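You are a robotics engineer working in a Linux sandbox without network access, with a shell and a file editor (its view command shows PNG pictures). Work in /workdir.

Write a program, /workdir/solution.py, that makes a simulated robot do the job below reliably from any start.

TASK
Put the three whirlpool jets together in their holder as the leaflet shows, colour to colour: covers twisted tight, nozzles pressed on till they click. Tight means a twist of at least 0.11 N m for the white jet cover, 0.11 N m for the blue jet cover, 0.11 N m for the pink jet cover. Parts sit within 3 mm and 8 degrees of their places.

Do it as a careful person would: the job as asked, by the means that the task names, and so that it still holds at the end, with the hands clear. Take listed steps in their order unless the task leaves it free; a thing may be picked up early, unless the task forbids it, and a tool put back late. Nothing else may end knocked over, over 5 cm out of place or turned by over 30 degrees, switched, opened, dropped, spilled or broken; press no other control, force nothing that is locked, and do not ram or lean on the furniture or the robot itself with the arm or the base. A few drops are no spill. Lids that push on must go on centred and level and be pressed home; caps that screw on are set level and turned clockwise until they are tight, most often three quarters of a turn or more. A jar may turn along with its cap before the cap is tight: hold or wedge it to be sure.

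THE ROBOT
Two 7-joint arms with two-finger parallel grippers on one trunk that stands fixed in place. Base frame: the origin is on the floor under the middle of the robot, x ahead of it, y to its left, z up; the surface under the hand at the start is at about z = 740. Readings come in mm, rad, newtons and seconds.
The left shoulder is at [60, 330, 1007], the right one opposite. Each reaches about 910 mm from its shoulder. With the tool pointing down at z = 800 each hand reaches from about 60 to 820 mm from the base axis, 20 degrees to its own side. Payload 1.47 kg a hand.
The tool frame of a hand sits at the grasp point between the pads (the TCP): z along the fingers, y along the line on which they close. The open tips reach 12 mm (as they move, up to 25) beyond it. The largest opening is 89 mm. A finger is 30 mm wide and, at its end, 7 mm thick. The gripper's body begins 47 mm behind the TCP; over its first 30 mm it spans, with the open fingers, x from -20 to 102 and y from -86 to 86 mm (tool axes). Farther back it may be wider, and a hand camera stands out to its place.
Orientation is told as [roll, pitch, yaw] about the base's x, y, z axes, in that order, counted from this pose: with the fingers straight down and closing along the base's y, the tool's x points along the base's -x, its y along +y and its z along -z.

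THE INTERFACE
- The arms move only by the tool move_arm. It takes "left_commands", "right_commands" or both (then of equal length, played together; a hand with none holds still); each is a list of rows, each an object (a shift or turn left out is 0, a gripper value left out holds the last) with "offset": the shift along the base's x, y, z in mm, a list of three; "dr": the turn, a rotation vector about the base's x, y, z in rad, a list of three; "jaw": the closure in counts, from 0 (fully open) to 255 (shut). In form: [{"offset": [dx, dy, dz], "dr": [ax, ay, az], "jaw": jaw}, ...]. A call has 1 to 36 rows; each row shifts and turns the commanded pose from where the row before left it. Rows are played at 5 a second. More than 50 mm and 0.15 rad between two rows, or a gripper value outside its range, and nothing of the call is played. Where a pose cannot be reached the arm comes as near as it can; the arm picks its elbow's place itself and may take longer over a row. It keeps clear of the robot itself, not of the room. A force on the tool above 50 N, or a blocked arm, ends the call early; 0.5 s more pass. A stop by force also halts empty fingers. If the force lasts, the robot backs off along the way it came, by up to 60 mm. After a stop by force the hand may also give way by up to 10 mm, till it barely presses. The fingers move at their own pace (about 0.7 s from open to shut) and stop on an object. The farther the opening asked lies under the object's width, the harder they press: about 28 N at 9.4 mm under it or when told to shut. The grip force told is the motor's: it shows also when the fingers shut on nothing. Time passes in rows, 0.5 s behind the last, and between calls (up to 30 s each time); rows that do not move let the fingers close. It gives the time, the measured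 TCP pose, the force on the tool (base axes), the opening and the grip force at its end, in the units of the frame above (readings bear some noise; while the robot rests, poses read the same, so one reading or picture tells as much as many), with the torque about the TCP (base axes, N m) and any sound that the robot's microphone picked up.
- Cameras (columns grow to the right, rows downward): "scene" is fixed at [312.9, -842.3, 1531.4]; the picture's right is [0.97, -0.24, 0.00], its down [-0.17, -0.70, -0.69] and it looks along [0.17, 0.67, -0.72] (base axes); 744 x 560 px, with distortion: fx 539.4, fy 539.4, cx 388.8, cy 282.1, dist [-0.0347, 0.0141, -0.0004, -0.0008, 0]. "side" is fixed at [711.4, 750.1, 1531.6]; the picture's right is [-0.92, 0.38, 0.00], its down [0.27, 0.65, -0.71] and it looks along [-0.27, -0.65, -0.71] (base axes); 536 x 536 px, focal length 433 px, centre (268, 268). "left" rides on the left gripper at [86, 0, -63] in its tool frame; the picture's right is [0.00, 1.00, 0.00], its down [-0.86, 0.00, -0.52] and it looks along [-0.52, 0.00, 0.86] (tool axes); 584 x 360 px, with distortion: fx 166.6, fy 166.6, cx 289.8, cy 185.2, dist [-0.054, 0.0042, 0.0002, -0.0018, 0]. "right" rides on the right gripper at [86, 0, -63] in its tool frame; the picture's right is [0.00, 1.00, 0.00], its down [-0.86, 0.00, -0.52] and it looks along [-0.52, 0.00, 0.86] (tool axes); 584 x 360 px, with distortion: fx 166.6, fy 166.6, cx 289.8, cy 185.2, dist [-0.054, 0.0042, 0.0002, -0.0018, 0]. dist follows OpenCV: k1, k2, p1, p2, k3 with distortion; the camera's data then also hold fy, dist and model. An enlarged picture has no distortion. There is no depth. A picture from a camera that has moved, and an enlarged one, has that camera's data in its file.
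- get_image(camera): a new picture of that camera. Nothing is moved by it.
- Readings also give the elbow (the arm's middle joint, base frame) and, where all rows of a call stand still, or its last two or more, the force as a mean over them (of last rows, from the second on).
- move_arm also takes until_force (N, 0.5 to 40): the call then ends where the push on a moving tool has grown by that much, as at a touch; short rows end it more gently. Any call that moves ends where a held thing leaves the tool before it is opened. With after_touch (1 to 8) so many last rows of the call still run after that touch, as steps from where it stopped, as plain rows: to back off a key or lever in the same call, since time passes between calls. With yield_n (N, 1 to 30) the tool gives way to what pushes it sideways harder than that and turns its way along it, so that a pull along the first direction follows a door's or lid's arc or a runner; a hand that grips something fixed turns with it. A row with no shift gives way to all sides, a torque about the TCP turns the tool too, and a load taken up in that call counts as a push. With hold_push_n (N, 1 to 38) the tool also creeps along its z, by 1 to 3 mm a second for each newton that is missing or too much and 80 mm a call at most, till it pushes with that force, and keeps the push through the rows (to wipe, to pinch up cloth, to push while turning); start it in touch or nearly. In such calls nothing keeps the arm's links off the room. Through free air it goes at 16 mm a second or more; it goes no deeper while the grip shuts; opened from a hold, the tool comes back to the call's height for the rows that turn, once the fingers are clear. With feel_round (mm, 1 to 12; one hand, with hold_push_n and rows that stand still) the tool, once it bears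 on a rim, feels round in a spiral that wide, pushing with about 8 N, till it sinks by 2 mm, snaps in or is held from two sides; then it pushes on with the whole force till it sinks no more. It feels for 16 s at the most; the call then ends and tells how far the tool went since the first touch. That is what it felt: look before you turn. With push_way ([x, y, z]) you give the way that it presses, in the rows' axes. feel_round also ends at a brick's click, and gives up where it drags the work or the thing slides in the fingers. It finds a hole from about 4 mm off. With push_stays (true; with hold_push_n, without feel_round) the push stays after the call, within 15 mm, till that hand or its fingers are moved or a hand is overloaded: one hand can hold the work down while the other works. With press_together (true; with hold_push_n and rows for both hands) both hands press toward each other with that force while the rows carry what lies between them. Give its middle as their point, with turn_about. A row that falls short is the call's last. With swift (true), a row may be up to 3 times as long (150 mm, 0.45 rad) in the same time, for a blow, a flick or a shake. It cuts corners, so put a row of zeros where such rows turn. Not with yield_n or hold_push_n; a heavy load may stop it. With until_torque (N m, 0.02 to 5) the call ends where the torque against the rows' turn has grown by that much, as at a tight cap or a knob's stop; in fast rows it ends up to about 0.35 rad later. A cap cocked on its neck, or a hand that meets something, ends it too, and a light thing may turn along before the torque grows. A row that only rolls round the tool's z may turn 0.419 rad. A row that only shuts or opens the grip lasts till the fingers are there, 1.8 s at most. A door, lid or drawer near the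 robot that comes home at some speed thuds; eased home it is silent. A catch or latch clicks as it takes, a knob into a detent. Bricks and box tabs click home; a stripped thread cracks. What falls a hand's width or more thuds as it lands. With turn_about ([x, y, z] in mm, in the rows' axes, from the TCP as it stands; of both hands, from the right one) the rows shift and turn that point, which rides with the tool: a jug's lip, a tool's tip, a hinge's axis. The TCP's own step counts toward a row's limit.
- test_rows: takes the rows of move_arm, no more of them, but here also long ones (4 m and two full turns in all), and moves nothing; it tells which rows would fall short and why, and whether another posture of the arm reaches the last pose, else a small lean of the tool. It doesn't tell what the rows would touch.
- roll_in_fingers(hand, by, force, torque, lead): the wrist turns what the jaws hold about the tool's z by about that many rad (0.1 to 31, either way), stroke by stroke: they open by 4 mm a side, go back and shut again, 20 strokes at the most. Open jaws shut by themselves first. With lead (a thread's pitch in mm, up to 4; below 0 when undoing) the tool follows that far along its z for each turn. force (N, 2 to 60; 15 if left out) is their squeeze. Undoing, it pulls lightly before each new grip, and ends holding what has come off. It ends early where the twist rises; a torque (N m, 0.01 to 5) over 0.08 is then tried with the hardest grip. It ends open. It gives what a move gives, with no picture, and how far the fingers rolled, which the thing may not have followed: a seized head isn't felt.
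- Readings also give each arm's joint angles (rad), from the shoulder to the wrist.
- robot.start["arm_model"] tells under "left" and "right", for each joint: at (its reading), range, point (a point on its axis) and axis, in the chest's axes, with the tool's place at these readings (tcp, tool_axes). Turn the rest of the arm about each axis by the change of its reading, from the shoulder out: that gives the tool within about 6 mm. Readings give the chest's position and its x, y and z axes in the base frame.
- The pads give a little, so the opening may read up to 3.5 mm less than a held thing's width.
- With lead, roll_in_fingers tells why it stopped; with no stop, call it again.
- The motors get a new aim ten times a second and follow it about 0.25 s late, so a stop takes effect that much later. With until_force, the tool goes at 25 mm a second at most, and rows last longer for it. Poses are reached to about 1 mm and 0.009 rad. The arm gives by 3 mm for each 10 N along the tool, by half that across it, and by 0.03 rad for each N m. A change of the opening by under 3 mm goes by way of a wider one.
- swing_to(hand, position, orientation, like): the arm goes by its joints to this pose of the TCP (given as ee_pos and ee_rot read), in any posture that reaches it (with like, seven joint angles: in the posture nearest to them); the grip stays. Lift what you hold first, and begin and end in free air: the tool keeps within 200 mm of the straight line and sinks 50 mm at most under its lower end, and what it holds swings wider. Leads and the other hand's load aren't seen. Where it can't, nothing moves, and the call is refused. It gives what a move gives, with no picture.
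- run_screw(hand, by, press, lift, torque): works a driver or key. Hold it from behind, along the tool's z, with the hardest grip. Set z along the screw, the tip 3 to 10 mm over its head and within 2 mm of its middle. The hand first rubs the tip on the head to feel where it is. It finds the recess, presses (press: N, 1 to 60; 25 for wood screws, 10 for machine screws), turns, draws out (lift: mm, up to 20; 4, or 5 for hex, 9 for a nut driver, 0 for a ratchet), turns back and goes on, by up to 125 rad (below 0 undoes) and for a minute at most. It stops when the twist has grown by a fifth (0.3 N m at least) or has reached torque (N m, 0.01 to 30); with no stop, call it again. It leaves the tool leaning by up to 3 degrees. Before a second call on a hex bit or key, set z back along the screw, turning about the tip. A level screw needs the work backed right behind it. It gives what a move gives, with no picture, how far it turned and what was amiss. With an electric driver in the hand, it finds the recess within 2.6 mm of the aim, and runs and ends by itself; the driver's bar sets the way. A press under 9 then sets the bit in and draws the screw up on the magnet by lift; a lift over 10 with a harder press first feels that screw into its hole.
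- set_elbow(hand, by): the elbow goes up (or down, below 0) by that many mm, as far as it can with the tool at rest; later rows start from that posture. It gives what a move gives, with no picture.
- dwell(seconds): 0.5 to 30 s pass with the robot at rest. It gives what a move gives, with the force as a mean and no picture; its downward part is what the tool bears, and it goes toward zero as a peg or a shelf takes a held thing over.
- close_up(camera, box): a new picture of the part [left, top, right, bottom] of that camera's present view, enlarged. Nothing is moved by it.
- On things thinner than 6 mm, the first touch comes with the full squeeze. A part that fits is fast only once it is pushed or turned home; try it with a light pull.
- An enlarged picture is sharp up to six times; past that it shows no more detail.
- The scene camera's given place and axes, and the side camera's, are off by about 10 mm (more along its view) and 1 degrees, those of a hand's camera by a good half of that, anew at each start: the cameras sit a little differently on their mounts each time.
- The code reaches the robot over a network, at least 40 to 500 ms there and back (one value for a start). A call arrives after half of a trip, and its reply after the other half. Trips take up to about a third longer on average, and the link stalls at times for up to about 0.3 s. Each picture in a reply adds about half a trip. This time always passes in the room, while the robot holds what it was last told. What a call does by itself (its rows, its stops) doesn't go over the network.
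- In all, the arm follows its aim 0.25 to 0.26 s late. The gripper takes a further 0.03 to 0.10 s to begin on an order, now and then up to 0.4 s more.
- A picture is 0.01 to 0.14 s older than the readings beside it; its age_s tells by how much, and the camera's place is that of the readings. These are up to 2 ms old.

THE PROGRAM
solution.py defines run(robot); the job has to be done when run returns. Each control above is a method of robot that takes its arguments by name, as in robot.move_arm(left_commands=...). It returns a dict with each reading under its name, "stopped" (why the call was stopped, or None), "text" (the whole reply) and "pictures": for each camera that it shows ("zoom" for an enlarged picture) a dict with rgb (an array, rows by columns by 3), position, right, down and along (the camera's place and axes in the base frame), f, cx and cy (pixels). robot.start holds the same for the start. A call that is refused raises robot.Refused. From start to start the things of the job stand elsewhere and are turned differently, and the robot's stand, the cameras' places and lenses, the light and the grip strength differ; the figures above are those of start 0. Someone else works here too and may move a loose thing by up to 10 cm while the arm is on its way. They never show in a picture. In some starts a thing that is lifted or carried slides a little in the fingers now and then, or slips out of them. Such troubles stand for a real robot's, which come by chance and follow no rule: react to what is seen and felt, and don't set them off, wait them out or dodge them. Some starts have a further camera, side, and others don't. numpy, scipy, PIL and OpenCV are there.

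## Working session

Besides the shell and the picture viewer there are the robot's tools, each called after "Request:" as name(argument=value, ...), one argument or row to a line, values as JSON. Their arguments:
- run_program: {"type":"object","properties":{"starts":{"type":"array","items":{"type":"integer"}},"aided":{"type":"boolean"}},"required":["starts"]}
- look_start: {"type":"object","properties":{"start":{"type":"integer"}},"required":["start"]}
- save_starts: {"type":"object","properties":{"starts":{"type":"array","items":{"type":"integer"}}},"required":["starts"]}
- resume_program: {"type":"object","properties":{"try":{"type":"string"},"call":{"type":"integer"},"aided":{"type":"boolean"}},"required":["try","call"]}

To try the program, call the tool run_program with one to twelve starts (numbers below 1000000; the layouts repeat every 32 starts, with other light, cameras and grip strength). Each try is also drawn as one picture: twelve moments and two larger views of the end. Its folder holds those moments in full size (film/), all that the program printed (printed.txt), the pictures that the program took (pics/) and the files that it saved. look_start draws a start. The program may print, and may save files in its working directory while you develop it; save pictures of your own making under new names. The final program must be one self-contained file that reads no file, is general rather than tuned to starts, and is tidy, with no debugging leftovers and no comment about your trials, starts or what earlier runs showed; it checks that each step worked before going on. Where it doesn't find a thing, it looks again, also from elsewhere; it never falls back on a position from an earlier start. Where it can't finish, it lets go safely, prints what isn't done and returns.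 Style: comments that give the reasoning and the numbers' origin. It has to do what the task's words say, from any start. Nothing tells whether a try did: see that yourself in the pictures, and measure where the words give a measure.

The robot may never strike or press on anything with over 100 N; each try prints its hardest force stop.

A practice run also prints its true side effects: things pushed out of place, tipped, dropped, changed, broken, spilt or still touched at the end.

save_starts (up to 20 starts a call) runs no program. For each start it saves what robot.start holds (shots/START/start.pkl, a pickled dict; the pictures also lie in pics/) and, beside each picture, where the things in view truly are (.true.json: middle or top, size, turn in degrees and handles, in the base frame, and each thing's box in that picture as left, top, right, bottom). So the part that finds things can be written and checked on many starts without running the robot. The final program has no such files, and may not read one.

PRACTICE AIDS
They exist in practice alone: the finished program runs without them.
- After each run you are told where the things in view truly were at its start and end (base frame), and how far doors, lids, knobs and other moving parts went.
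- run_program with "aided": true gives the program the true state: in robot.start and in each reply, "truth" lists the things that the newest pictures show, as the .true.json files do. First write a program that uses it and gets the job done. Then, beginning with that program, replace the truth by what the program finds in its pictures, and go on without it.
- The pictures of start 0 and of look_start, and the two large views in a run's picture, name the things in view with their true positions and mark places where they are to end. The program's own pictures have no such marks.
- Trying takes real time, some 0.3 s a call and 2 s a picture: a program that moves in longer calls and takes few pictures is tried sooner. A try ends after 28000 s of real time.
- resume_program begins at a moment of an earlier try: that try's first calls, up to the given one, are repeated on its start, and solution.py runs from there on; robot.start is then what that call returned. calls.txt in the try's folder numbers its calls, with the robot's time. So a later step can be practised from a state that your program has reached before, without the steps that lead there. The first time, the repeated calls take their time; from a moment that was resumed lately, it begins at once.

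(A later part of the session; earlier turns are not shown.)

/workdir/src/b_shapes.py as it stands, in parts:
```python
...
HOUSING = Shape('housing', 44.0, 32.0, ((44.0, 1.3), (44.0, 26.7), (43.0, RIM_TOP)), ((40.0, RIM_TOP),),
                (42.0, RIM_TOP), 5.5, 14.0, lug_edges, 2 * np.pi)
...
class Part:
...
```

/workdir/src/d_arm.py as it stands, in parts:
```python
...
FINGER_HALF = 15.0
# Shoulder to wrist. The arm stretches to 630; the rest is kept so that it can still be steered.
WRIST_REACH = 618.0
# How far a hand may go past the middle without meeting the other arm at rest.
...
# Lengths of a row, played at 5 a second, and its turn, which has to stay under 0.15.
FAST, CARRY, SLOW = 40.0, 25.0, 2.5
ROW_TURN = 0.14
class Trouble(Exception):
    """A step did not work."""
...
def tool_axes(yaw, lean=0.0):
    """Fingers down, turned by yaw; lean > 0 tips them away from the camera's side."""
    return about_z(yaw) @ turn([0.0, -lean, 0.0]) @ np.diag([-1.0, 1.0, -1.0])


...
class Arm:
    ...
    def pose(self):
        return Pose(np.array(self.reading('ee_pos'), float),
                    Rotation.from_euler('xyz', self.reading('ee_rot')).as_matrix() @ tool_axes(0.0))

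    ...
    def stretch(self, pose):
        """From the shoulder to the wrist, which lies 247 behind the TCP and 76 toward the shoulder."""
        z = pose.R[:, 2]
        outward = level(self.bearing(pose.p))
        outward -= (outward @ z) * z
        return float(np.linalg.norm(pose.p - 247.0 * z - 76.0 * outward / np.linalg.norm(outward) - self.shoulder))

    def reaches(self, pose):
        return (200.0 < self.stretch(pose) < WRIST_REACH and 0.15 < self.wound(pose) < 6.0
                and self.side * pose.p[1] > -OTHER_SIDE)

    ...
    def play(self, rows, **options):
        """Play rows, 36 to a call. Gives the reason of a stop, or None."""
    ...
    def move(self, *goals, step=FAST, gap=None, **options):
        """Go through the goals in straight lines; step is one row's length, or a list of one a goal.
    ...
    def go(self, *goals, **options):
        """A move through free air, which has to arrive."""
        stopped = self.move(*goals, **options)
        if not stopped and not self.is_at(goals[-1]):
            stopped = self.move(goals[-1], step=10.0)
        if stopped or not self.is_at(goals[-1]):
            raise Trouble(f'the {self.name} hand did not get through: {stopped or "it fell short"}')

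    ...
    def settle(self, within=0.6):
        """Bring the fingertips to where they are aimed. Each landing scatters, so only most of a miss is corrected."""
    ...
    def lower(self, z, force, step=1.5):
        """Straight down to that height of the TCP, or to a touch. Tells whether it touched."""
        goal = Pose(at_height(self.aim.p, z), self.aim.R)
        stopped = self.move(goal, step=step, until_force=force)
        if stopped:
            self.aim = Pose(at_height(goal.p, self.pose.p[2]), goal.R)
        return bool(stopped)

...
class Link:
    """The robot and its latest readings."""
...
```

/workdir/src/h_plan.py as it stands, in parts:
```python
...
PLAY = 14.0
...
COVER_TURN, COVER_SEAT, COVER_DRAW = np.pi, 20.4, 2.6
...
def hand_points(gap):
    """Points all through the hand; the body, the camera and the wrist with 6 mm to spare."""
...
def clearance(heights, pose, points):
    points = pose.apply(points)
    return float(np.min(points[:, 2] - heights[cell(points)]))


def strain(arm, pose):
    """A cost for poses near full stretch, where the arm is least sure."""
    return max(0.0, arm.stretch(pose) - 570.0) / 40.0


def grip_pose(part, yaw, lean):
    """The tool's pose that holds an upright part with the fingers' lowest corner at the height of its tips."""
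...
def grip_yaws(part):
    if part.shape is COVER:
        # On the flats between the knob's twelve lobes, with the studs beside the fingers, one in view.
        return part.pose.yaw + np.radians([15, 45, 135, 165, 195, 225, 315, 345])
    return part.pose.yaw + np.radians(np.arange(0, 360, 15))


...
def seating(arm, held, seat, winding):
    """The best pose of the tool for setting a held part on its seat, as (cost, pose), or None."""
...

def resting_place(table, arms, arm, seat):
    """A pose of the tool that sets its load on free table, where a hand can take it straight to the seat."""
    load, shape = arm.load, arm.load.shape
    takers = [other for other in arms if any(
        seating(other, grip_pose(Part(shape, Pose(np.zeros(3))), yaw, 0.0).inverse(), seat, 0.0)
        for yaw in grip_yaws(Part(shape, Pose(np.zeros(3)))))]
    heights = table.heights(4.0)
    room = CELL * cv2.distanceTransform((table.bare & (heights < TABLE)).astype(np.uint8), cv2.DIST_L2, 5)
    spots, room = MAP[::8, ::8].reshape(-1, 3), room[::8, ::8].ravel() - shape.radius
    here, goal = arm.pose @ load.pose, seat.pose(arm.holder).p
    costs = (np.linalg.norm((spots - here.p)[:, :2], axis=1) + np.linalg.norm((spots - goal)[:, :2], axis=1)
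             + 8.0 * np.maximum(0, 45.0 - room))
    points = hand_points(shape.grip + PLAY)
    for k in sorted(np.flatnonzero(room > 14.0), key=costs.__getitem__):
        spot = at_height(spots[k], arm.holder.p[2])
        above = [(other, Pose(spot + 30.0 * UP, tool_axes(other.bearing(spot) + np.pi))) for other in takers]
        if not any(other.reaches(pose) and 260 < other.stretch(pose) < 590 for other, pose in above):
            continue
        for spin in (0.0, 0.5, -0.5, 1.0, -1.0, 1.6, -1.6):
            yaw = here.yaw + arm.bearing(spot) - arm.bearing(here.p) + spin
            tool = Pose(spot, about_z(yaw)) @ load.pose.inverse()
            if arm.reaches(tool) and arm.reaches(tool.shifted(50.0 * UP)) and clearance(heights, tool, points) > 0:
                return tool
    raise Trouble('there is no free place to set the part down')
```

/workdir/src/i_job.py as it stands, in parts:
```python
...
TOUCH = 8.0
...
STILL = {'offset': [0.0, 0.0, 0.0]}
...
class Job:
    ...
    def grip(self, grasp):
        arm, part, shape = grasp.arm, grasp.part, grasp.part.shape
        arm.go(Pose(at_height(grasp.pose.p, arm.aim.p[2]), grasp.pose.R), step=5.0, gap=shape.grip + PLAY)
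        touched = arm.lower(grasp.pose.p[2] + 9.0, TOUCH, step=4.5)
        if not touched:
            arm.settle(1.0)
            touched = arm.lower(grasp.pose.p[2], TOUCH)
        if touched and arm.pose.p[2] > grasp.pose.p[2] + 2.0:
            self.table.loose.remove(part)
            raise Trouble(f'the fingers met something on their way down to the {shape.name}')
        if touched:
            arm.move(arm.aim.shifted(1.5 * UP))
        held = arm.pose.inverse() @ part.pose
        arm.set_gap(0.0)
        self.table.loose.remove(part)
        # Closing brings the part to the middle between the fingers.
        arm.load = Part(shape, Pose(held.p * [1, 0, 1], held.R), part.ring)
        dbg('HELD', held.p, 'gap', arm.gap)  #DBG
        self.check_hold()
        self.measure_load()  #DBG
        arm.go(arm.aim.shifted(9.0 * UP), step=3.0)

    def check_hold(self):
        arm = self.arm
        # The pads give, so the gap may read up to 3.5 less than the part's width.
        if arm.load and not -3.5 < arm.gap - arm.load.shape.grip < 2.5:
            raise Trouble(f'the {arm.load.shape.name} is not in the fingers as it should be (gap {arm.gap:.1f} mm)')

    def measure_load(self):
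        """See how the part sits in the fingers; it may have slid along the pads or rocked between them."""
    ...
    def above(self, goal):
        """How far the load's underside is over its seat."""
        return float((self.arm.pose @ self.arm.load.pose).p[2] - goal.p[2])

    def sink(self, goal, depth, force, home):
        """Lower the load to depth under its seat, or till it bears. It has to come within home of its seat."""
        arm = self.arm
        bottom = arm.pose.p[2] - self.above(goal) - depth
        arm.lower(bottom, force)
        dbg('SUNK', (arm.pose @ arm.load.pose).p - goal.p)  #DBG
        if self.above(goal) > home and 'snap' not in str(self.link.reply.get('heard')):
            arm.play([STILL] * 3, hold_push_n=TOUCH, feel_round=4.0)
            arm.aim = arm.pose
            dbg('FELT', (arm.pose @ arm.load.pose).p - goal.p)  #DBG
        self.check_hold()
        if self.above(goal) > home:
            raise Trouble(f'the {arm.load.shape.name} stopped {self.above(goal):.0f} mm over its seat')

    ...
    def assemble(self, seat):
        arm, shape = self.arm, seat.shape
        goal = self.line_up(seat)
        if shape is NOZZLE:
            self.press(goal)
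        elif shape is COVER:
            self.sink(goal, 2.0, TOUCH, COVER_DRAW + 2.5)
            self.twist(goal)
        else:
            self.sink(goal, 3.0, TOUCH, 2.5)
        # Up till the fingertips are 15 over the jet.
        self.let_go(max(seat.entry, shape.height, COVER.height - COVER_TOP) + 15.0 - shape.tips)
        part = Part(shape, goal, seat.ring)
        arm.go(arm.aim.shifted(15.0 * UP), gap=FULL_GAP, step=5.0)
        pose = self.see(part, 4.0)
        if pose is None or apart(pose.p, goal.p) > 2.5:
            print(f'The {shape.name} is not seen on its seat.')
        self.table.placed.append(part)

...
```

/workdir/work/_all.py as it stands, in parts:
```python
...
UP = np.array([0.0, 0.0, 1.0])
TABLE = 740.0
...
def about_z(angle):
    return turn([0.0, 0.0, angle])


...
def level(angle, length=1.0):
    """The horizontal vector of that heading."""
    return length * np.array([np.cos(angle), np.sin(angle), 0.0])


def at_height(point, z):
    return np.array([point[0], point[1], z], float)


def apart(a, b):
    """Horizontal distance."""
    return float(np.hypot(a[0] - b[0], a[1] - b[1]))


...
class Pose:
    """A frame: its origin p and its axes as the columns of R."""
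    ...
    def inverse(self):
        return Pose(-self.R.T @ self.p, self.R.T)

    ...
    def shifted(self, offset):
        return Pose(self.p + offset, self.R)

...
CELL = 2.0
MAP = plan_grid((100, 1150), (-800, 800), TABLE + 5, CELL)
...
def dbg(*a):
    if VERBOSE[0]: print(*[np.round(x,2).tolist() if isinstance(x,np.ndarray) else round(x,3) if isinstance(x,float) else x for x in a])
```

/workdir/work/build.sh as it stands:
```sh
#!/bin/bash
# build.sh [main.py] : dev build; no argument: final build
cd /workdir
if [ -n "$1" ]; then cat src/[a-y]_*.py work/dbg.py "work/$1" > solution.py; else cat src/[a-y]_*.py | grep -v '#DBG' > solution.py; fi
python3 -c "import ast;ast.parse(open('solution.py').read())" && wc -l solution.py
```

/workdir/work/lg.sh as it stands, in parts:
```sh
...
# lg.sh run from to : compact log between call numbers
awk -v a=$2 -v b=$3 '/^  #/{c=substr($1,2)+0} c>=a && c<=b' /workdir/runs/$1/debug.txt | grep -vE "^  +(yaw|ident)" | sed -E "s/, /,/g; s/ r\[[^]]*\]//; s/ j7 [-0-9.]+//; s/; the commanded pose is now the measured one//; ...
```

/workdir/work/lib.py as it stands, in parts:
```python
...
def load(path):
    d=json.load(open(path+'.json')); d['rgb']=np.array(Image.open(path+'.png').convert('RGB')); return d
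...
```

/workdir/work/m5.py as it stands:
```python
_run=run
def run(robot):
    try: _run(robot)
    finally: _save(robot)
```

View /workdir/start0/pics/000_scene.png

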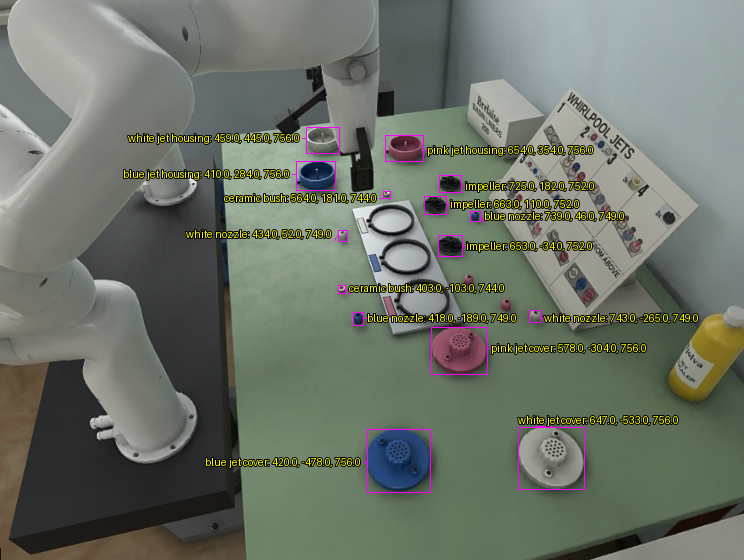

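```bash
cd /workdir; ls runs | tail -12; grep -E "^(=====|GRASP|REST|SET|TROUBLE|SEE|HELD)" runs/014_start3/debug.txt | cut -c1-190 | head -50; tail -5 runs/014_start3/printed.txt; python3 - <<'E'
import pickle
s,log=pickle.load(open('/workdir/runs/014_start3/log.pkl','rb'))
import pprint
pprint.pprint(s['arm_model']['right'],width=200,compact=True)
E
```

```text
012_start1
012_start12
012_start9
013_start9
014_start1
014_start12
014_start13
014_start2
014_start3
014_start4
014_start5
014_start9
===== housing 2 0 67
GRASP left housing [337.54, 383.73, 740.37] yaw/tip -2.195 [0.0, -0.0, 0.0] wound 3.897 stretch 207.601 cost 2.908
SEE housing 0.98 moved [-0.83, -0.29, 0.0] yaw -4.501
HELD [0.45, 0.94, 38.03] gap 5.8
SEE housing 0.927 moved [0.5, -0.45, 0.0] yaw 0.289
===== housing 0 0 89
GRASP left housing [634.04, 427.16, 740.37] yaw/tip -0.133 [0.0, -0.0, 0.0] wound 5.982 stretch 506.572 cost 11.41
SEE housing 0.96 moved [-0.9, 1.07, 0.0] yaw -0.636
HELD [0.11, -0.06, 38.83] gap 6.1
REST [628.0, 384.0, 740.37]
SET [629.24, 384.74, 740.17]
GRASP left housing [629.24, 384.74, 740.37] yaw/tip -0.217 [0.0, -0.0, 0.0] wound 5.97 stretch 496.247 cost 11.31
SEE housing 0.98 moved [0.05, -0.39, 0.0] yaw -0.123
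HELD [0.67, -1.4, 38.93] gap 5.9
REST [628.0, 384.0, 740.37]
SET [629.18, 383.73, 740.47]
GRASP left housing [629.18, 383.73, 740.37] yaw/tip -0.216 [0.0, -0.0, 0.0] wound 5.973 stretch 496.09 cost 11.304
SEE housing 0.973 moved [-0.25, 0.2, 0.0] yaw -0.079
HELD [0.35, 0.65, 39.43] gap 5.8
REST [628.0, 384.0, 740.37]
SET [629.2, 384.08, 739.97]
GRASP left housing [629.2, 384.08, 740.37] yaw/tip -0.218 [0.0, -0.0, 0.0] wound 5.971 stretch 496.142 cost 11.305
SEE housing 0.973 moved [-0.46, 0.04, 0.0] yaw -0.134
HELD [1.39, -0.29, 39.43] gap 6.0
REST [628.0, 384.0, 740.37]
SET [630.21, 384.39, 740.37]
GRASP left housing [630.21, 384.39, 740.37] yaw/tip -0.216 [0.0, -0.0, 0.0] wound 5.972 stretch 497.17 cost 11.301
SEE housing 0.953 moved [0.19, -0.45, 0.0] yaw -0.169
HELD [-0.06, -1.08, 38.82] gap 6.0
REST [628.0, 384.0, 740.37]
SET [628.65, 383.72, 740.77]
GRASP left housing [628.65, 383.72, 740.37] yaw/tip -0.213 [0.0, -0.0, 0.0] wound 5.976 stretch 495.563 cost 11.297
SEE housing 0.973 moved [0.41, -0.2, 0.0] yaw -0.329
HELD [0.08, -0.11, 38.83] gap 5.9
REST [628.0, 384.0, 740.37]
SET [629.1, 384.3, 740.17]
GRASP left housing [629.1, 384.3, 740.37] yaw/tip -0.219 [0.0, -0.0, 0.0] wound 5.969 stretch 496.063 cost 11.297
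SEE housing 0.967 moved [-0.22, 0.54, 0.0] yaw -0.088
HELD [0.51, -0.39, 38.93] gap 5.9
REST [628.0, 384.0, 740.37]
SET [629.32, 383.57, 740.47]
GRASP left housing [629.32, 383.57, 740.37] yaw/tip -0.217 [0.0, -0.0, 0.0] wound 5.972 stretch 496.209 cost 11.291
SEE housing 0.967 moved [-0.05, 0.09, 0.0] yaw -0.157
HELD [1.13, 0.21, 38.82] gap 5.9
REST [628.0, 384.0, 740.37]
SET [629.67, 383.78, 740.47]
GRASP left housing [629.67, 383.78, 740.37] yaw/tip -0.219 [0.0, -0.0, 0.0] wound 5.97 stretch 496.576 cost 11.29
SEE housing 0.973 moved [-0.25, -0.1, 0.0] yaw -0.086
HELD [0.19, -1.2, 38.82] gap 5.9
REST [628.0, 384.0, 740.37]
    self.fill(seat)
    ~~~~~~~~~^^^^^^
  File "solution.py", line 1495, in fill
    raise GiveUp('it failed again and again')
<run_path>.GiveUp: it failed again and again
{'at': [1.32959, -0.68975, -0.74491, 2.12808, -0.44628, 1.55963, -2.42496],
 'axis': [[0.0, 0.0, 1.0], [-0.971, 0.2389, 0.0], [-0.152, -0.6179, 0.7714], [-0.5889, 0.6835, 0.4314], [0.7541, 0.6567, -0.0111], [-0.6567, 0.7541, -0.0002], [0.0003, 0.0, -1.0]],
 'point': [[60.0, -330.0, 0.0], [60.0, -330.0, 0.0], [15.5, -511.0, 226.0], [57.1, -490.6, 250.6], [337.9, -290.4, 316.7], [337.9, -290.4, 316.7], [395.3, -240.5, 219.7]],
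 'range': [[-3.05433, 3.05433], [-2.02458, 2.05949], [-3.05433, 3.05433], [-0.05236, 3.15905], [-3.05433, 3.05433], [-1.65806, 3.10669], [-3.05433, 3.05433]],
 'slides': [False, False, False, False, False, False, False],
 'tcp': [395.3, -240.5, 69.9],
 'tool_axes': [[-1.0, 0.0002, -0.0003], [0.0002, 1.0, 0.0], [0.0003, 0.0, -1.0]]}
```

```bash
cd /workdir; ls shots; python3 - <<'E'
import json,glob,numpy as np
for st in range(16):
    try: T=json.load(open('/workdir/shots/%d/pics/000_scene.true.json'%st))['things']
    except Exception as e: print(st,e); continue
    out=[]
    for t in T:
        n=t['name']; m=t.get('middle') or t.get('top')
        if any(k in n for k in('housing','cover')):
            sh=np.array([60,330 if m[1]>0 else -330]); out.append('%s(%d,%d|%d)'%(n.split()[-1][0],m[0],m[1],np.hypot(*(np.array(m[:2])-sh))))
        if 'holder' in n: out.insert(0,'H(%d,%d)'%tuple(m[:2]))
    print(st,' '.join(out))
E
```

```text
0
1
10
11
12
13
14
15
2
3
4
5
6
7
8
9Traceback (most recent call last):
  File "<stdin>", line 9, in <module>
TypeError: 'NoneType' object is not subscriptable
```

```bash
cd /workdir; python3 - <<'E'
import json,glob,numpy as np
T=json.load(open('/workdir/shots/3/pics/000_scene.true.json'))['things']
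print(T[0]); print([t['name'] for t in T])
for st in range(16):
    T=json.load(open('/workdir/shots/%d/pics/000_scene.true.json'%st))['things']
    out=[]
    for t in T:
        n=t['name']; m=[v for k,v in t.items() if k.startswith(('middle','top'))]
        if not m: continue
        m=m[0]
        if any(k in n for k in('housing','cover')):
            sh=np.array([60,330 if m[1]>0 else -330]); out.append('%s(%d,%d|%d)'%(n.split()[-1][0],m[0],m[1],np.hypot(*(np.array(m[:2])-sh))))
        if 'holder' in n: out.insert(0,'H(%d,%d)'%tuple(m[:2]))
    print(st,' '.join(out))
E
```

```text
{'name': 'white jet housing', 'centre': [335.0, 388.0, 756.0], 'size': [88.0, 97.0, 32.0], 'yaw': -174.0, 'tilt': 0, 'foot_top_z': [740.0, 772.0], 'box': [418, 88, 457, 122]}
['white jet housing', 'ceramic bush', 'impeller', 'blue jet housing', 'ceramic bush', 'impeller', 'pink jet housing', 'ceramic bush', 'impeller', 'white jet cover', 'white nozzle', 'white nozzle', 'blue jet cover', 'blue nozzle', 'blue nozzle', 'pink jet cover']
0 
1 
2 
3 
4 
5 
6 
7 
8 
9 
10 
11 
12 
13 
14 
15 
```

```bash
cd /workdir; python3 - <<'E'
import json,glob,numpy as np
for st in range(16):
    T=json.load(open('/workdir/shots/%d/pics/000_scene.true.json'%st))['things']
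    out=[]; small=[]
    for t in T:
        n=t['name']; m=t['centre']
        sh=np.array([60,330 if m[1]>0 else -330]); d=np.hypot(*(np.array(m[:2])-sh))
        if any(k in n for k in('housing','cover')):
            out.append('%s(%d,%d|%d)'%(n.split()[-1][0],m[0],m[1],d))
        else: small.append(d)
    print(st,' '.join(out),'small %d..%d'%(min(small),max(small)))
E
```

```text
0 h(459,445|415) h(410,284|353) h(654,354|594) c(647,-533|621) c(420,-478|389) c(578,-304|518) small 384..804
1 h(533,327|473) h(729,85|712) h(665,301|605) c(753,-471|707) c(444,-529|432) c(436,-346|376) small 443..801
2 h(693,377|634) h(470,241|419) h(711,190|665) c(775,-394|717) c(505,-533|489) c(432,-204|392) small 520..807
3 h(335,388|281) h(394,75|420) h(629,431|577) c(727,-409|671) c(429,-487|401) c(327,-164|314) small 377..729
4 h(567,473|526) h(443,333|383) h(703,356|643) c(647,-392|590) c(483,-466|444) c(331,-240|285) small 413..727
5 h(492,470|454) h(516,304|456) h(807,448|756) c(785,-334|725) c(537,-375|479) c(388,-114|392) small 452..775
6 h(460,505|436) h(342,346|282) h(697,432|645) c(714,-302|654) c(427,-432|380) c(432,-186|398) small 355..752
7 h(492,421|441) h(375,133|371) h(766,294|706) c(765,-404|708) c(538,-535|520) c(482,-395|426) small 332..717
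8 h(398,513|384) h(532,374|474) h(697,443|646) c(602,-390|545) c(366,-424|320) c(364,-108|376) small 293..742
9 h(547,497|514) h(550,302|490) h(682,411|627) c(654,-298|594) c(588,-469|545) c(462,-307|402) small 442..789
10 h(376,357|317) h(502,207|458) h(650,269|593) c(662,-369|603) c(601,-570|591) c(333,-472|307) small 387..740
11 h(458,391|402) h(540,242|488) h(628,396|571) c(623,-332|563) c(592,-524|566) c(374,-319|314) small 386..740
12 h(357,324|297) h(529,309|469) h(693,410|638) c(623,-288|564) c(559,-424|507) c(389,-215|348) small 390..768
13 h(707,451|658) h(403,327|343) h(842,296|782) c(722,-425|668) c(530,-559|522) c(430,-359|371) small 447..802
14 h(564,462|520) h(483,250|430) h(647,321|587) c(800,-373|741) c(501,-511|476) c(434,-288|376) small 456..734
15 h(407,547|409) h(432,371|374) h(571,491|535) c(692,-238|638) c(608,-377|550) c(505,-175|471) small 570..740
```

```bash
cd /workdir; cat > work/m6.py <<'E'
def run(robot):
    link=Link(robot)
    for arm in link.arms[1:]:
        for wound in (0.4,1.6,3.1,4.7):
            for bearing in (0.0,0.35):
                b=bearing*-arm.side
                p0=Pose(at_height(arm.shoulder+level(b,380.),TABLE+120),tool_axes(b+arm.side*wound))
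                arm.go(p0)
                rows=[]
                res=[]
                for d in (300,280,260,240,220,200,180):
                    p=at_height(arm.shoulder+level(b,d),TABLE+30)
                    r=robot.test_rows(**{arm.name+'_commands':[{'offset':(at_height(p,p0.p[2])-p0.p).tolist()},{'offset':[0,0,-90.]}]})
                    t=[l for l in r['text'].split('\n') if not l.startswith(('clock','left_','right_','chest'))]
                    res.append((d,' '.join(t)[:150]))
                ok=[d for d,t in res if t==res[0][1]]
                print(wound,bearing,ok,[t for d,t in res if t!=res[0][1]][:1])
    print(res[0][1])
E
bash work/build.sh m6.py
```

```text
1552 solution.py
```

Request:
run_program(
  starts=[4],
)

```text
start 4: the program ran to its end; ended at 23 s after 64 calls; force stops 0; side effects: none; picture: runs/015_start4/film.png
truly, at the start (base frame, mm): white jet housing middle [567.0, 473.0, 756.0], turned 107.0 degrees; ceramic bush middle [668.0, -68.0, 744.0], turned -179.0 degrees; impeller middle [446.0, 62.0, 752.0], turned -67.0 degrees; blue jet housing middle [443.0, 333.0, 756.0], turned 107.0 degrees; ceramic bush middle [443.0, 173.0, 744.0], turned 88.0 degrees; impeller middle [655.0, 57.0, 752.0], turned -155.0 degrees; pink jet housing middle [703.0, 356.0, 756.0], turned 13.0 degrees; ceramic bush middle [782.0, 238.0, 744.0], turned 67.0 degrees; impeller middle [691.0, 220.0, 752.0], turned -167.0 degrees; white jet cover middle [647.0, -392.0, 756.0], turned 78.0 degrees; white nozzle middle [748.0, -279.0, 749.0], turned -176.0 degrees; white nozzle middle [685.0, -131.0, 749.0], turned 16.0 degrees; blue jet cover middle [483.0, -466.0, 756.0], turned 157.0 degrees; blue nozzle middle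 [714.0, -71.0, 749.0], turned -171.0 degrees; blue nozzle middle [688.0, -241.0, 749.0], turned -82.0 degrees; pink jet cover middle [331.0, -240.0, 756.0], turned -4.0 degrees
truly, at the end (base frame, mm): white jet housing middle [567.0, 473.0, 756.0], turned 107.0 degrees; ceramic bush middle [668.0, -68.0, 744.0], turned -179.0 degrees; impeller middle [446.0, 62.0, 752.0], turned -67.0 degrees; blue jet housing middle [443.0, 333.0, 756.0], turned 107.0 degrees; ceramic bush middle [443.0, 173.0, 744.0], turned 88.0 degrees; impeller middle [655.0, 57.0, 752.0], turned -155.0 degrees; pink jet housing middle [703.0, 356.0, 756.0], turned 13.0 degrees; ceramic bush middle [782.0, 238.0, 744.0], turned 67.0 degrees; impeller middle [691.0, 220.0, 752.0], turned -167.0 degrees; white jet cover middle [647.0, -392.0, 756.0], turned 78.0 degrees; white nozzle middle [748.0, -279.0, 749.0], turned -176.0 degrees; white nozzle middle [685.0, -131.0, 749.0], turned 16.0 degrees; blue jet cover middle [483.0, -466.0, 756.0], turned 157.0 degrees; blue nozzle middle [714.0, -71.0, 749.0], turned -171.0 degrees; blue nozzle middle [688.0, -241.0, 749.0], turned -82.0 degrees; pink jet cover middle [331.0, -240.0, 756.0], turned -4.0 degrees
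0.4 0.0 [300, 280, 260, 240, 220, 200, 180] []
0.4 0.35 [300, 280, 260, 240, 220, 200, 180] []
1.6 0.0 [300, 280, 260, 240, 220, 200, 180] []
1.6 0.35 [300, 280, 260, 240, 220, 200, 180] []
3.1 0.0 [300, 280, 260, 240, 220, 200, 180] []
3.1 0.35 [300, 280, 260, 240, 220, 200, 180] []
4.7 0.0 [300, 280, 260, 240, 220, 200, 180] []
4.7 0.35 [300, 280, 260, 240, 220, 200, 180] []
every row is in reach
```

```bash
cd /workdir; grep -hE "^(=====|RING|LOAD|FREE|LINED|SUNK|FELT|TROUBLE)" runs/014_start1/debug.txt | head -32 | cut -c1-150; echo; for r in runs/014_start*; do echo $r; grep -hE "^(=====|LOAD|FREE|LINED|SUNK|FELT)" $r/debug.txt | awk '/=====/{s=$2} s=="housing" && /^(SUNK|FELT)/{printf "%s; ",$0} END{print ""}'; done
```

```text
===== housing 2 0 71
LOAD housing 0.933 [-0.12, 0.67, 0.0] [-0.0, 0.0, 0.0]
RING 0.944 [-0.08, -0.26, 0.0] 0.004
LOAD housing 0.967 [0.01, -0.51, 0.0] [-0.0, -0.0, 0.01]
LINED [0.03, 0.13, 10.6]
SUNK [0.96, -0.76, 4.2]
FELT [-0.89, -0.07, 3.41]
TROUBLE the housing stopped 3 mm over its seat
LOAD housing 0.893 [0.14, -0.17, 0.0] [0.0, 0.0, -0.01]
RING 0.929 [0.37, -0.55, 0.0] 0.003
LOAD housing 0.917 [-0.74, -0.31, -0.0] [-0.0, -0.0, 0.01]
LINED [0.23, 0.15, 10.71]
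SUNK [0.5, 0.21, 0.21]
===== housing 0 0 120
LOAD housing 0.817 [0.26, 0.35, -0.0] [0.0, -0.0, 0.01]
LOAD housing 0.862 [0.18, 0.74, 0.0] [0.0, 0.0, 0.0]
RING 0.856 [-0.11, 0.15, 0.0] -0.007
LOAD housing 0.69 [-0.27, 0.07, 0.0] [-0.0, -0.0, -0.0]
FREE housing 0.871 [0.14, 0.01, -0.52] [-0.0, 0.01, -0.0]
LINED [0.15, -0.49, 11.53]
SUNK [0.69, -0.69, 0.83]
===== housing 1 0 156
LOAD housing 0.836 [0.11, -0.37, 0.0] [-0.0, -0.0, -0.01]
LOAD housing 0.901 [1.05, -0.2, 0.0] [0.0, 0.0, -0.01]
RING 0.873 [-0.19, -0.49, 0.0] 0.005
LOAD housing 0.817 [0.37, 0.05, -0.0] [-0.0, -0.0, 0.02]
LINED [1.39, -0.22, 11.1]
SUNK [-0.01, 0.18, 0.5]
===== bush 2 0 195
LOAD bush 0.979 [0.28, 0.12, -0.0] [0.0, 0.0, 0.0]
LOAD bush 0.986 [-0.52, -0.01, -0.0] [0.0, 0.0, 0.0]
LINED [-0.57, -0.45, 31.9]

runs/014_start1
SUNK [0.96, -0.76, 4.2]; FELT [-0.89, -0.07, 3.41]; SUNK [0.5, 0.21, 0.21]; SUNK [0.69, -0.69, 0.83]; SUNK [-0.01, 0.18, 0.5]; 
runs/014_start12
SUNK [0.1, -0.38, 3.8]; FELT [-0.2, 0.15, -0.29]; SUNK [0.32, -0.32, 0.21]; SUNK [0.28, 0.13, 0.1]; 
runs/014_start13
SUNK [0.81, 0.13, 0.2]; SUNK [0.72, -0.34, 0.1]; SUNK [0.72, -0.01, 0.61]; 
runs/014_start2
SUNK [1.09, -0.07, 0.31]; SUNK [0.1, 0.2, 0.21]; SUNK [0.41, -0.0, 0.4]; 
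runs/014_start3
SUNK [0.3, -0.22, 0.39]; 
runs/014_start4
SUNK [0.05, -0.17, 0.27]; SUNK [1.05, 0.03, -0.09]; SUNK [0.79, -0.61, 0.2]; 
runs/014_start5
SUNK [0.32, -0.18, 0.3]; SUNK [1.12, 0.7, 4.6]; FELT [-0.89, -0.03, 0.93]; SUNK [-0.37, 1.05, 0.51]; 
runs/014_start9
SUNK [0.33, 0.15, 0.2]; SUNK [0.26, -0.5, -0.2]; SUNK [0.4, 0.38, 0.3]; 
```

```bash
cd /workdir; for s in 2 4; do n=$(grep -n "left the tool" runs/014_start$s/debug.txt | head -1 | cut -d: -f1); sed -n "$((n-9)),$((n+1))p" runs/014_start$s/debug.txt | grep -v "yaw " | sed -E "s/, /,/g; s/ r\[[^]]*\]//; s/ j7 [-0-9.]+//" | cut -c1-260; echo; done; grep -c "left the tool" runs/01[24]_start*/debug.txt
```

```text
  #347 t607 r n2  p[711.5,-367.5,804.0] F[-1.1,-0.2,-0.7] M-0.01 gap 50.6/0 
  #348 t609 r n5 {'until_force': 8.0} p[710.9,-367.9,788.8] F[0.5,-0.6,0.1] M-0.02 gap 50.6/0 
  #349 t611 r n7 {'until_force': 8.0} p[710.4,-367.6,779.9] F[0.3,0.1,0.8] M0.01 gap 50.6/0 
  #350 t612 r n1  p[710.4,-367.7,780.1] F[-0.09,0.16,0.38] M0.01 gap 37.0/24 
HELD [0.3,-0.09,41.22] gap 37.0
  #351 pic close_up
LOAD cover 0.977 [-0.27,0.18,0.0] [0.0,-0.0,-0.0]
  #352 t614 r n4  p[710.9,-367.2,788.1] F[0.2,0.0,-1.1] M0.01 gap 37.0/24 
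  #353 t616 r n5  p[710.2,-366.4,836.7] F[1.1,0.5,-0.6] M0.01 gap 0.2/19 stopped in row 5 (right hand): the held thing left the tool; the commanded pose is now the measured one
TROUBLE the right hand did not get through: stopped in row 5 (right hand): the held thing left the tool; the commanded pose is now the measured one

  #75 t90 l n6 {'until_force': 8.0} p[561.0,472.2,788.1] F[0.2,0.6,-0.2] M0.03 gap 19.6/0 
  #76 t91 l n3  p[561.4,471.2,788.4] F[0.8,0.3,0.3] M-0.01 gap 19.6/0 
  #77 t93 l n7 {'until_force': 8.0} p[561.8,470.0,778.6] F[-0.3,0.2,0.2] M0.02 gap 19.6/0 
  #78 t94 l n1  p[561.8,470.1,778.7] F[0.23,-0.09,-0.14] M-0.03 gap 6.0/26 
HELD [0.74,-1.21,38.2] gap 6.0
  #79 pic close_up
LOAD housing 0.836 [0.11,0.13,0.0] [0.0,0.0,-0.01]
  #80 t96 l n4  p[562.0,471.3,787.8] F[0.3,-0.2,0.0] M-0.01 gap 6.0/27 
  #81 t97 l n4  p[562.4,471.4,813.8] F[0.2,1.0,-0.6] M0.02 gap 6.0/27 
  #82 t100 l n27  p[587.0,325.5,815.3] F[0.1,0.0,0.0] M-0.06 gap 0.0/23 stopped in row 12 (left hand): the held thing left the tool; the commanded pose is now the measured one
TROUBLE the left hand did not get through: stopped in row 12 (left hand): the held thing left the tool; the commanded pose is now the measured one

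runs/012_start0/debug.txt:0
runs/012_start1/debug.txt:0
runs/012_start12/debug.txt:0
runs/012_start9/debug.txt:0
runs/014_start1/debug.txt:0
runs/014_start12/debug.txt:0
runs/014_start13/debug.txt:0
runs/014_start2/debug.txt:2
runs/014_start3/debug.txt:0
runs/014_start4/debug.txt:2
runs/014_start5/debug.txt:0
runs/014_start9/debug.txt:0
```

```bash
cd /workdir; python3 - <<'E'
import glob,re,numpy as np,collections
sh=collections.defaultdict(list)
for f in sorted(glob.glob('runs/014_start*/debug.txt')):
    L=open(f).read().split('\n'); first=False
    for i,l in enumerate(L):
        if l.startswith('HELD'): first=True
        if l.startswith('LOAD'):
            w=l.split(); 
            if not first: sh[w[1]].append(float(w[2]))
            if L[i+1].startswith('FREE') and not first:
                nxt=[x for x in L[i:i+14] if x.startswith(('SUNK','PRESS'))][:1]
                print(f[9:16],re.sub(', ',',',l[5:]),'|',re.sub(', ',',',L[i+1].split(' ',2)[2]),'|',re.sub(', ',',',nxt[0]) if nxt else '')
            first=False
for k,v in sh.items(): print(k,np.round(np.percentile(v,[0,10,50,90]),2))
E
```

```text
start1/ housing 0.69 [-0.27,0.07,0.0] [-0.0,-0.0,-0.0] | 0.871 [0.14,0.01,-0.52] [-0.0,0.01,-0.0] | SUNK [0.69,-0.69,0.83]
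start1/ impeller 0.678 [-0.12,-0.83,-0.0] [0.0,0.0,0.0] | 0.632 [1.71,-0.91,0.43] [0.0,0.1,0.0] | SUNK [0.18,-0.36,1.58]
start12 impeller 0.696 [0.18,0.2,-0.0] [0.0,0.0,0.0] | 0.816 [0.03,0.17,0.64] [-0.0,0.02,-0.0] | SUNK [0.5,0.1,0.27]
start12 impeller 0.648 [-0.04,-0.03,0.0] [0.0,0.0,0.0] | 0.843 [0.68,-0.03,-0.49] [-0.0,0.02,-0.0] | SUNK [0.97,-1.0,0.97]
start13 impeller 0.636 [-0.02,0.23,-0.0] [0.0,0.0,0.0] | 0.755 [0.64,0.28,-0.65] [-0.0,0.01,-0.0] | SUNK [0.08,-0.05,0.94]
start4/ housing 0.563 [1.7,-0.66,-0.0] [0.0,0.0,0.04] | 0.884 [1.12,-0.76,1.33] [0.0,-0.01,0.04] | SUNK [0.05,-0.17,0.27]
start4/ housing 0.488 [2.06,0.7,0.02] [0.0,-0.0,-0.04] | 0.811 [0.65,-0.02,2.89] [0.0,0.0,-0.01] | SUNK [1.05,0.03,-0.09]
start5/ bush 0.587 [-0.88,-0.19,0.01] [0.0,0.0,0.0] | 0.993 [1.04,0.13,-1.7] [-0.0,-0.01,0.0] | SUNK [-1.03,-1.45,0.8]
start5/ impeller 0.69 [0.48,-0.49,0.0] [0.0,0.0,0.0] | 0.747 [0.64,-0.46,-0.02] [-0.0,0.01,0.0] | SUNK [0.28,-0.16,0.52]
start9/ cover 0.686 [0.91,-0.37,0.0] [0.0,-0.0,-0.0] | 0.788 [0.71,-0.5,0.67] [-0.0,0.0,0.01] | SUNK [-0.1,0.78,1.63]
housing [0.49 0.71 0.86 0.92]
bush [0.59 0.88 0.96 0.99]
impeller [0.64 0.68 0.75 0.83]
cover [0.69 0.8  0.88 0.95]
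nozzle [0.81 0.92 0.97 0.99]
```

```bash
cd /workdir; python3 - <<'E'
import glob,re,numpy as np,collections
sh=collections.defaultdict(list)
for f in sorted(glob.glob('runs/014_start*/debug.txt')):
    L=open(f).read().split('\n'); st=None
    for i,l in enumerate(L):
        if l.startswith('GRASP'): st='pick'
        if l.startswith('HELD'): st='base'
        if l.startswith(('SUNK','PRESS')): st='after'
        if l.startswith('SEE'):
            w=l.split(); v=eval(l[l.index('['):l.index(']')+1])
            sh[st,w[1]].append((float(w[2]),np.hypot(*v[:2]),abs(float(w[-1]))))
for k,v in sorted(sh.items()):
    v=np.array(v); print(k,len(v),'share',np.round(np.percentile(v[:,0],[0,10,50]),2),'off',np.round(np.percentile(v[:,1],[50,90,100]),1),'yaw',np.round(np.percentile(v[:,2],[50,90,100]),1))
E
grep -h TWIST runs/014_start*/debug.txt | awk '{printf "%s/%s ",$3,$4}'; echo; grep -h PRESS runs/014_start*/debug.txt | sed -E 's/PRESS \[[^,]*,[^,]*, //' | tr '\n' ' '
```

```text
('after', 'bush') 21 share [0.79 0.79 0.84] off [0.6 1.6 2.5] yaw [0. 0. 0.]
('after', 'cover') 19 share [0.78 0.85 0.98] off [1.4 2.  2.3] yaw [0.3 1.4 1.6]
('after', 'housing') 22 share [0.75 0.78 0.86] off [0.7 1.1 1.3] yaw [  0.4   1.4 139.8]
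('after', 'impeller') 21 share [0.7  0.73 0.84] off [0.7 1.2 1.7] yaw [0. 0. 0.]
('after', 'nozzle') 36 share [0.87 0.88 0.92] off [0.6 1.2 1.5] yaw [0. 0. 0.]
('base', 'cover') 36 share [0.84 0.92 0.96] off [0.7 1.1 1.4] yaw [0.4 1.4 1.6]
('base', 'housing') 61 share [0.75 0.88 0.96] off [0.7 1.1 1.4] yaw [  0.5  64.  178.8]
('pick', 'bush') 32 share [0.86 0.89 0.93] off [1.  2.2 2.8] yaw [0. 0. 0.]
('pick', 'cover') 27 share [0.   0.8  0.93] off [ 1.1  3.  18.9] yaw [0.1 0.3 0.4]
('pick', 'housing') 45 share [0.19 0.92 0.95] off [ 0.5  1.5 16.2] yaw [  0.7  47.3 153.9]
('pick', 'impeller') 33 share [0.   0.71 0.8 ] off [ 0.8  1.8 15.9] yaw [0. 0. 0.]
('pick', 'nozzle') 61 share [0.9  0.95 0.99] off [1.2 2.1 2.8] yaw [0. 0. 0.]
3.142/0.105 3.166/0.301 3.149/0.3 3.164/-0.102 3.175/-0.194 3.172/-0.109 3.171/0.104 3.16/-0.392 3.162/-0.198 3.156/0.501 3.167/0.001 3.145/0.198 3.166/0.098 3.176/-0.092 3.157/-0.399 3.174/-0.201 3.151/0.002 3.16/-0.297 3.168/-0.765 
-0.29] snap -0.02] snap 0.09] snap -1.29] snap -0.4] snap -0.38] snap -0.67] snap -0.01] snap 0.12] snap -0.49] snap 0.2] snap -0.76] snap -0.18] snap 0.03] snap -0.29] snap -0.6] snap -0.21] snap -0.19] snap 0.01] snap -0.0] snap -0.49] snap -0.0] snap -0.04] snap -0.29] snap -0.71] snap 0.61] snap -0.31] snap -0.19] snap -0.31] snap -0.26] snap -0.49] snap -0.18] snap -0.3] snap -0.3] snap -0.29] snap -0.49] snap 
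```

```bash
cd /workdir; cp -r src work/src_014; python3 - <<'E'
import re
def sub(f,a,b):
    s=open(f).read(); assert s.count(a)==1,(f,a,s.count(a)); open(f,'w').write(s.replace(a,b))
d='src/d_arm.py'
sub(d,'''# Shoulder to wrist. The arm stretches to 630; the rest is kept so that it can still be steered.
WRIST_REACH = 618.0''','''# Shoulder to wrist. The arm folds to 125 and stretches to 630; some of that is kept so that it can be steered.
WRIST_REACH = (140.0, 618.0)''')
sub(d,'200.0 < self.stretch(pose) < WRIST_REACH and','WRIST_REACH[0] < self.stretch(pose) < WRIST_REACH[1] and')
sub(d,'FAST, CARRY, SLOW = 40.0, 25.0, 2.5','FAST, CARRY = 40.0, 25.0')
h='src/h_plan.py'
sub(h,'''    """A cost for poses near full stretch, where the arm is least sure."""
    return max(0.0, arm.stretch(pose) - 570.0) / 40.0''','''    """A cost for poses near the ends of the arm's reach, where it is least sure."""
    return max(0.0, abs(arm.stretch(pose) - 390.0) - 180.0) / 40.0''')
s=open(h).read()
s=s[:s.index('def resting_place')]+'''def resting_place(table, arms, arm, seat):
    """A pose of the tool that sets its load on free table, from where a hand can take it straight to the seat."""
    load, shape = arm.load, arm.load.shape
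    model = Part(shape, Pose(np.zeros(3)))
    grips = [(other, grip_pose(model, yaw, 0.0)) for other in arms for yaw in grip_yaws(model)]
    grips = [(other, grip) for other, grip in grips if seating(other, grip.inverse(), seat, 0.0)]
    heights = table.heights(4.0)
    room = CELL * cv2.distanceTransform((table.bare & (heights < TABLE)).astype(np.uint8), cv2.DIST_L2, 5)
    spots, room = MAP[::8, ::8].reshape(-1, 3), room[::8, ::8].ravel() - shape.radius
    here, goal = arm.pose @ load.pose, seat.pose(arm.holder).p
    costs = (np.linalg.norm((spots - here.p)[:, :2], axis=1) + np.linalg.norm((spots - goal)[:, :2], axis=1)
             + 8.0 * np.maximum(0, 45.0 - room))
    points = hand_points(shape.grip + PLAY)

    def is_easy(other, tool):
        """With some margin, since the part won't stand exactly as planned."""
        return (other.reaches(tool) and other.reaches(tool.shifted([0.0, -15.0 * other.side, 50.0]))
                and strain(other, tool) < 0.6 and 0.4 < other.wound(tool) < 5.7
                and clearance(heights, tool, points) > 0)

    for k in sorted(np.flatnonzero(room > 14.0), key=costs.__getitem__):
        spot = at_height(spots[k], arm.holder.p[2])
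        if not any(other.reaches(Pose(spot, tool_axes(other.bearing(spot) + np.pi))) for other, _ in grips):
            continue
        for spin in (0.0, 0.5, -0.5, 1.0, -1.0, 1.6, -1.6):
            rest = Pose(spot, about_z(here.yaw + arm.bearing(spot) - arm.bearing(here.p) + spin))
            tool = rest @ load.pose.inverse()
            if is_easy(arm, tool) and any(is_easy(other, rest @ grip) for other, grip in grips):
                return tool
    raise Trouble('there is no free place to set the part down')


'''
open(h,'w').write(s)
j='src/i_job.py'
sub(j,"        self.measure_load()  #DBG\n","")
sub(j,'''    def sink(self, goal, depth, force, home):
        """Lower the load to depth under its seat, or till it bears. It has to come within home of its seat."""
        arm = self.arm
        bottom = arm.pose.p[2] - self.above(goal) - depth
        arm.lower(bottom, force)
        dbg('SUNK', (arm.pose @ arm.load.pose).p - goal.p)  #DBG
        if self.above(goal) > home and 'snap' not in str(self.link.reply.get('heard')):
            arm.play([STILL] * 3, hold_push_n=TOUCH, feel_round=4.0)
            arm.aim = arm.pose
            dbg('FELT', (arm.pose @ arm.load.pose).p - goal.p)  #DBG
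        self.check_hold()
''','''    def sink(self, goal, home):
        """Lower the load till it bears. It has to come within home of its seat."""
        arm = self.arm
        lined_up, bottom = arm.aim, arm.pose.p[2] - self.above(goal) - 3.0
        arm.lower(bottom, TOUCH)
        dbg('SUNK', (arm.pose @ arm.load.pose).p - goal.p)  #DBG
        self.check_hold()
        if self.above(goal) > home:
            # It may merely have slid down in the fingers.
            self.measure_load()
        # A housing that stops 4 high lies on its lug, beside the slot. The slot leaves 0.02 rad to each side.
        for angle in (0.025, -0.025, 0.05, -0.05):
            if arm.load.shape is HOUSING and home < self.above(goal) < 6.0:
                turned = Pose(goal.p, about_z(angle)) @ lined_up.shifted(-goal.p)
                arm.move(arm.aim.shifted(4.0 * UP), Pose(at_height(turned.p, arm.aim.p[2] + 4.0), turned.R), step=2.0)
                arm.settle()
                arm.lower(bottom, TOUCH)
                dbg('PECK', angle, (arm.pose @ arm.load.pose).p - goal.p)  #DBG
        if self.above(goal) > home:
            arm.play([STILL] * 3, hold_push_n=TOUCH, feel_round=4.0)
            arm.aim = arm.pose
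            dbg('FELT', (arm.pose @ arm.load.pose).p - goal.p)  #DBG
        self.check_hold()
''')
sub(j,"self.sink(goal, 2.0, TOUCH, COVER_DRAW + 2.5)","self.sink(goal, COVER_DRAW + 2.5)")
sub(j,"self.sink(goal, 3.0, TOUCH, 2.5)","self.sink(goal, 2.5)")
sub(j,"apart(pose.p, goal.p) > 2.5:","apart(pose.p, goal.p) > 4.0:")
E
bash work/build.sh m5.py; sed -n 1,40p work/t13.py
```

```text
1555 solution.py
import sys; sys.path.insert(0,'/workdir/work')
from lib import *
import _all; _all.VERBOSE[0]=False
ims=[]
for st in (1,2,5,9,12):
    d='/workdir/runs/011_start%d/'%st; bare,parts=pickle.load(open(d+'table.pkl','rb'))
    class Rb: start=pickle.load(open('/workdir/shots/%d/start.pkl'%st,'rb'))
    link=Link(Rb); cal=[l for l in open(d+'debug.txt') if l.startswith('CAL')]
    for a,l in zip(link.arms,cal): a.holder=Pose(np.array(eval(l[l.rindex('['):l.rindex(']')+1])))
    T=Table(); T.bare=bare
    for n,p,R,ring in parts: T.add(Part([s for s in SHAPES if s.name==n][0],Pose(p,R),ring))
    T.map_ground(link.arms[0].holder)
    im=cv2.applyColorMap(np.clip((T.heights(3)-738)*1.5,0,255).astype(np.uint8),cv2.COLORMAP_JET)[...,::-1].copy(); im[~T.bare&(T.ground<740)]=60
    out=[]; t0=time.time(); active=link.arms[1]
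    for shape in SHAPES:
        for ring in (2,0,1):
            for stud in ((1,-1) if shape is NOZZLE else (0,)):
                seat=Seat(shape,ring,stud); s=''
                for k in range(4):
                    g=best_grasp(T,link.arms,active,[p for p in T.loose if seat.takes(p)],seat)
                    if not g: s+='NONE'; break
                    active=g.arm; held=g.pose.inverse()@g.part.pose; T.loose.remove(g.part)
                    lean=np.arccos(-g.pose.R[2,2]); s+=g.arm.name[0].upper()+('%.2f'%(-lean*np.sign(g.pose.R[2,0])) if lean>.01 else '')
                    if seating(g.arm,held,seat,0): T.placed.append(Part(shape,seat.pose(g.arm.holder),ring)); break
                    g.arm.load=Part(shape,held,g.part.ring)
                    link.reply=dict(link.reply); link.reply[g.arm.name+'_ee_pos']=g.pose.p; link.reply[g.arm.name+'_ee_rot']=Rotation.from_matrix(g.pose.R@tool_axes(0).T).as_euler('xyz')
                    try: tool=resting_place(T,link.arms,g.arm,seat)
                    except Trouble as e: s+='NOSPOT'; break
                    q=tool@held; T.add(Part(shape,q,g.part.ring)); s+='>'
                    cv2.arrowedLine(im,tuple(map(int,cell(g.part.pose.p)[::-1])),tuple(map(int,cell(q.p)[::-1])),(255,255,255),2,tipLength=.08)
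                out.append(shape.name[0]+str(ring)+':'+s)
    print(st,round(time.time()-t0),' '.join(out)); ims.append(cv2.resize(im[::-1,::-1].copy(),None,fx=.6,fy=.6,interpolation=cv2.INTER_AREA))
tile(ims,3)
```

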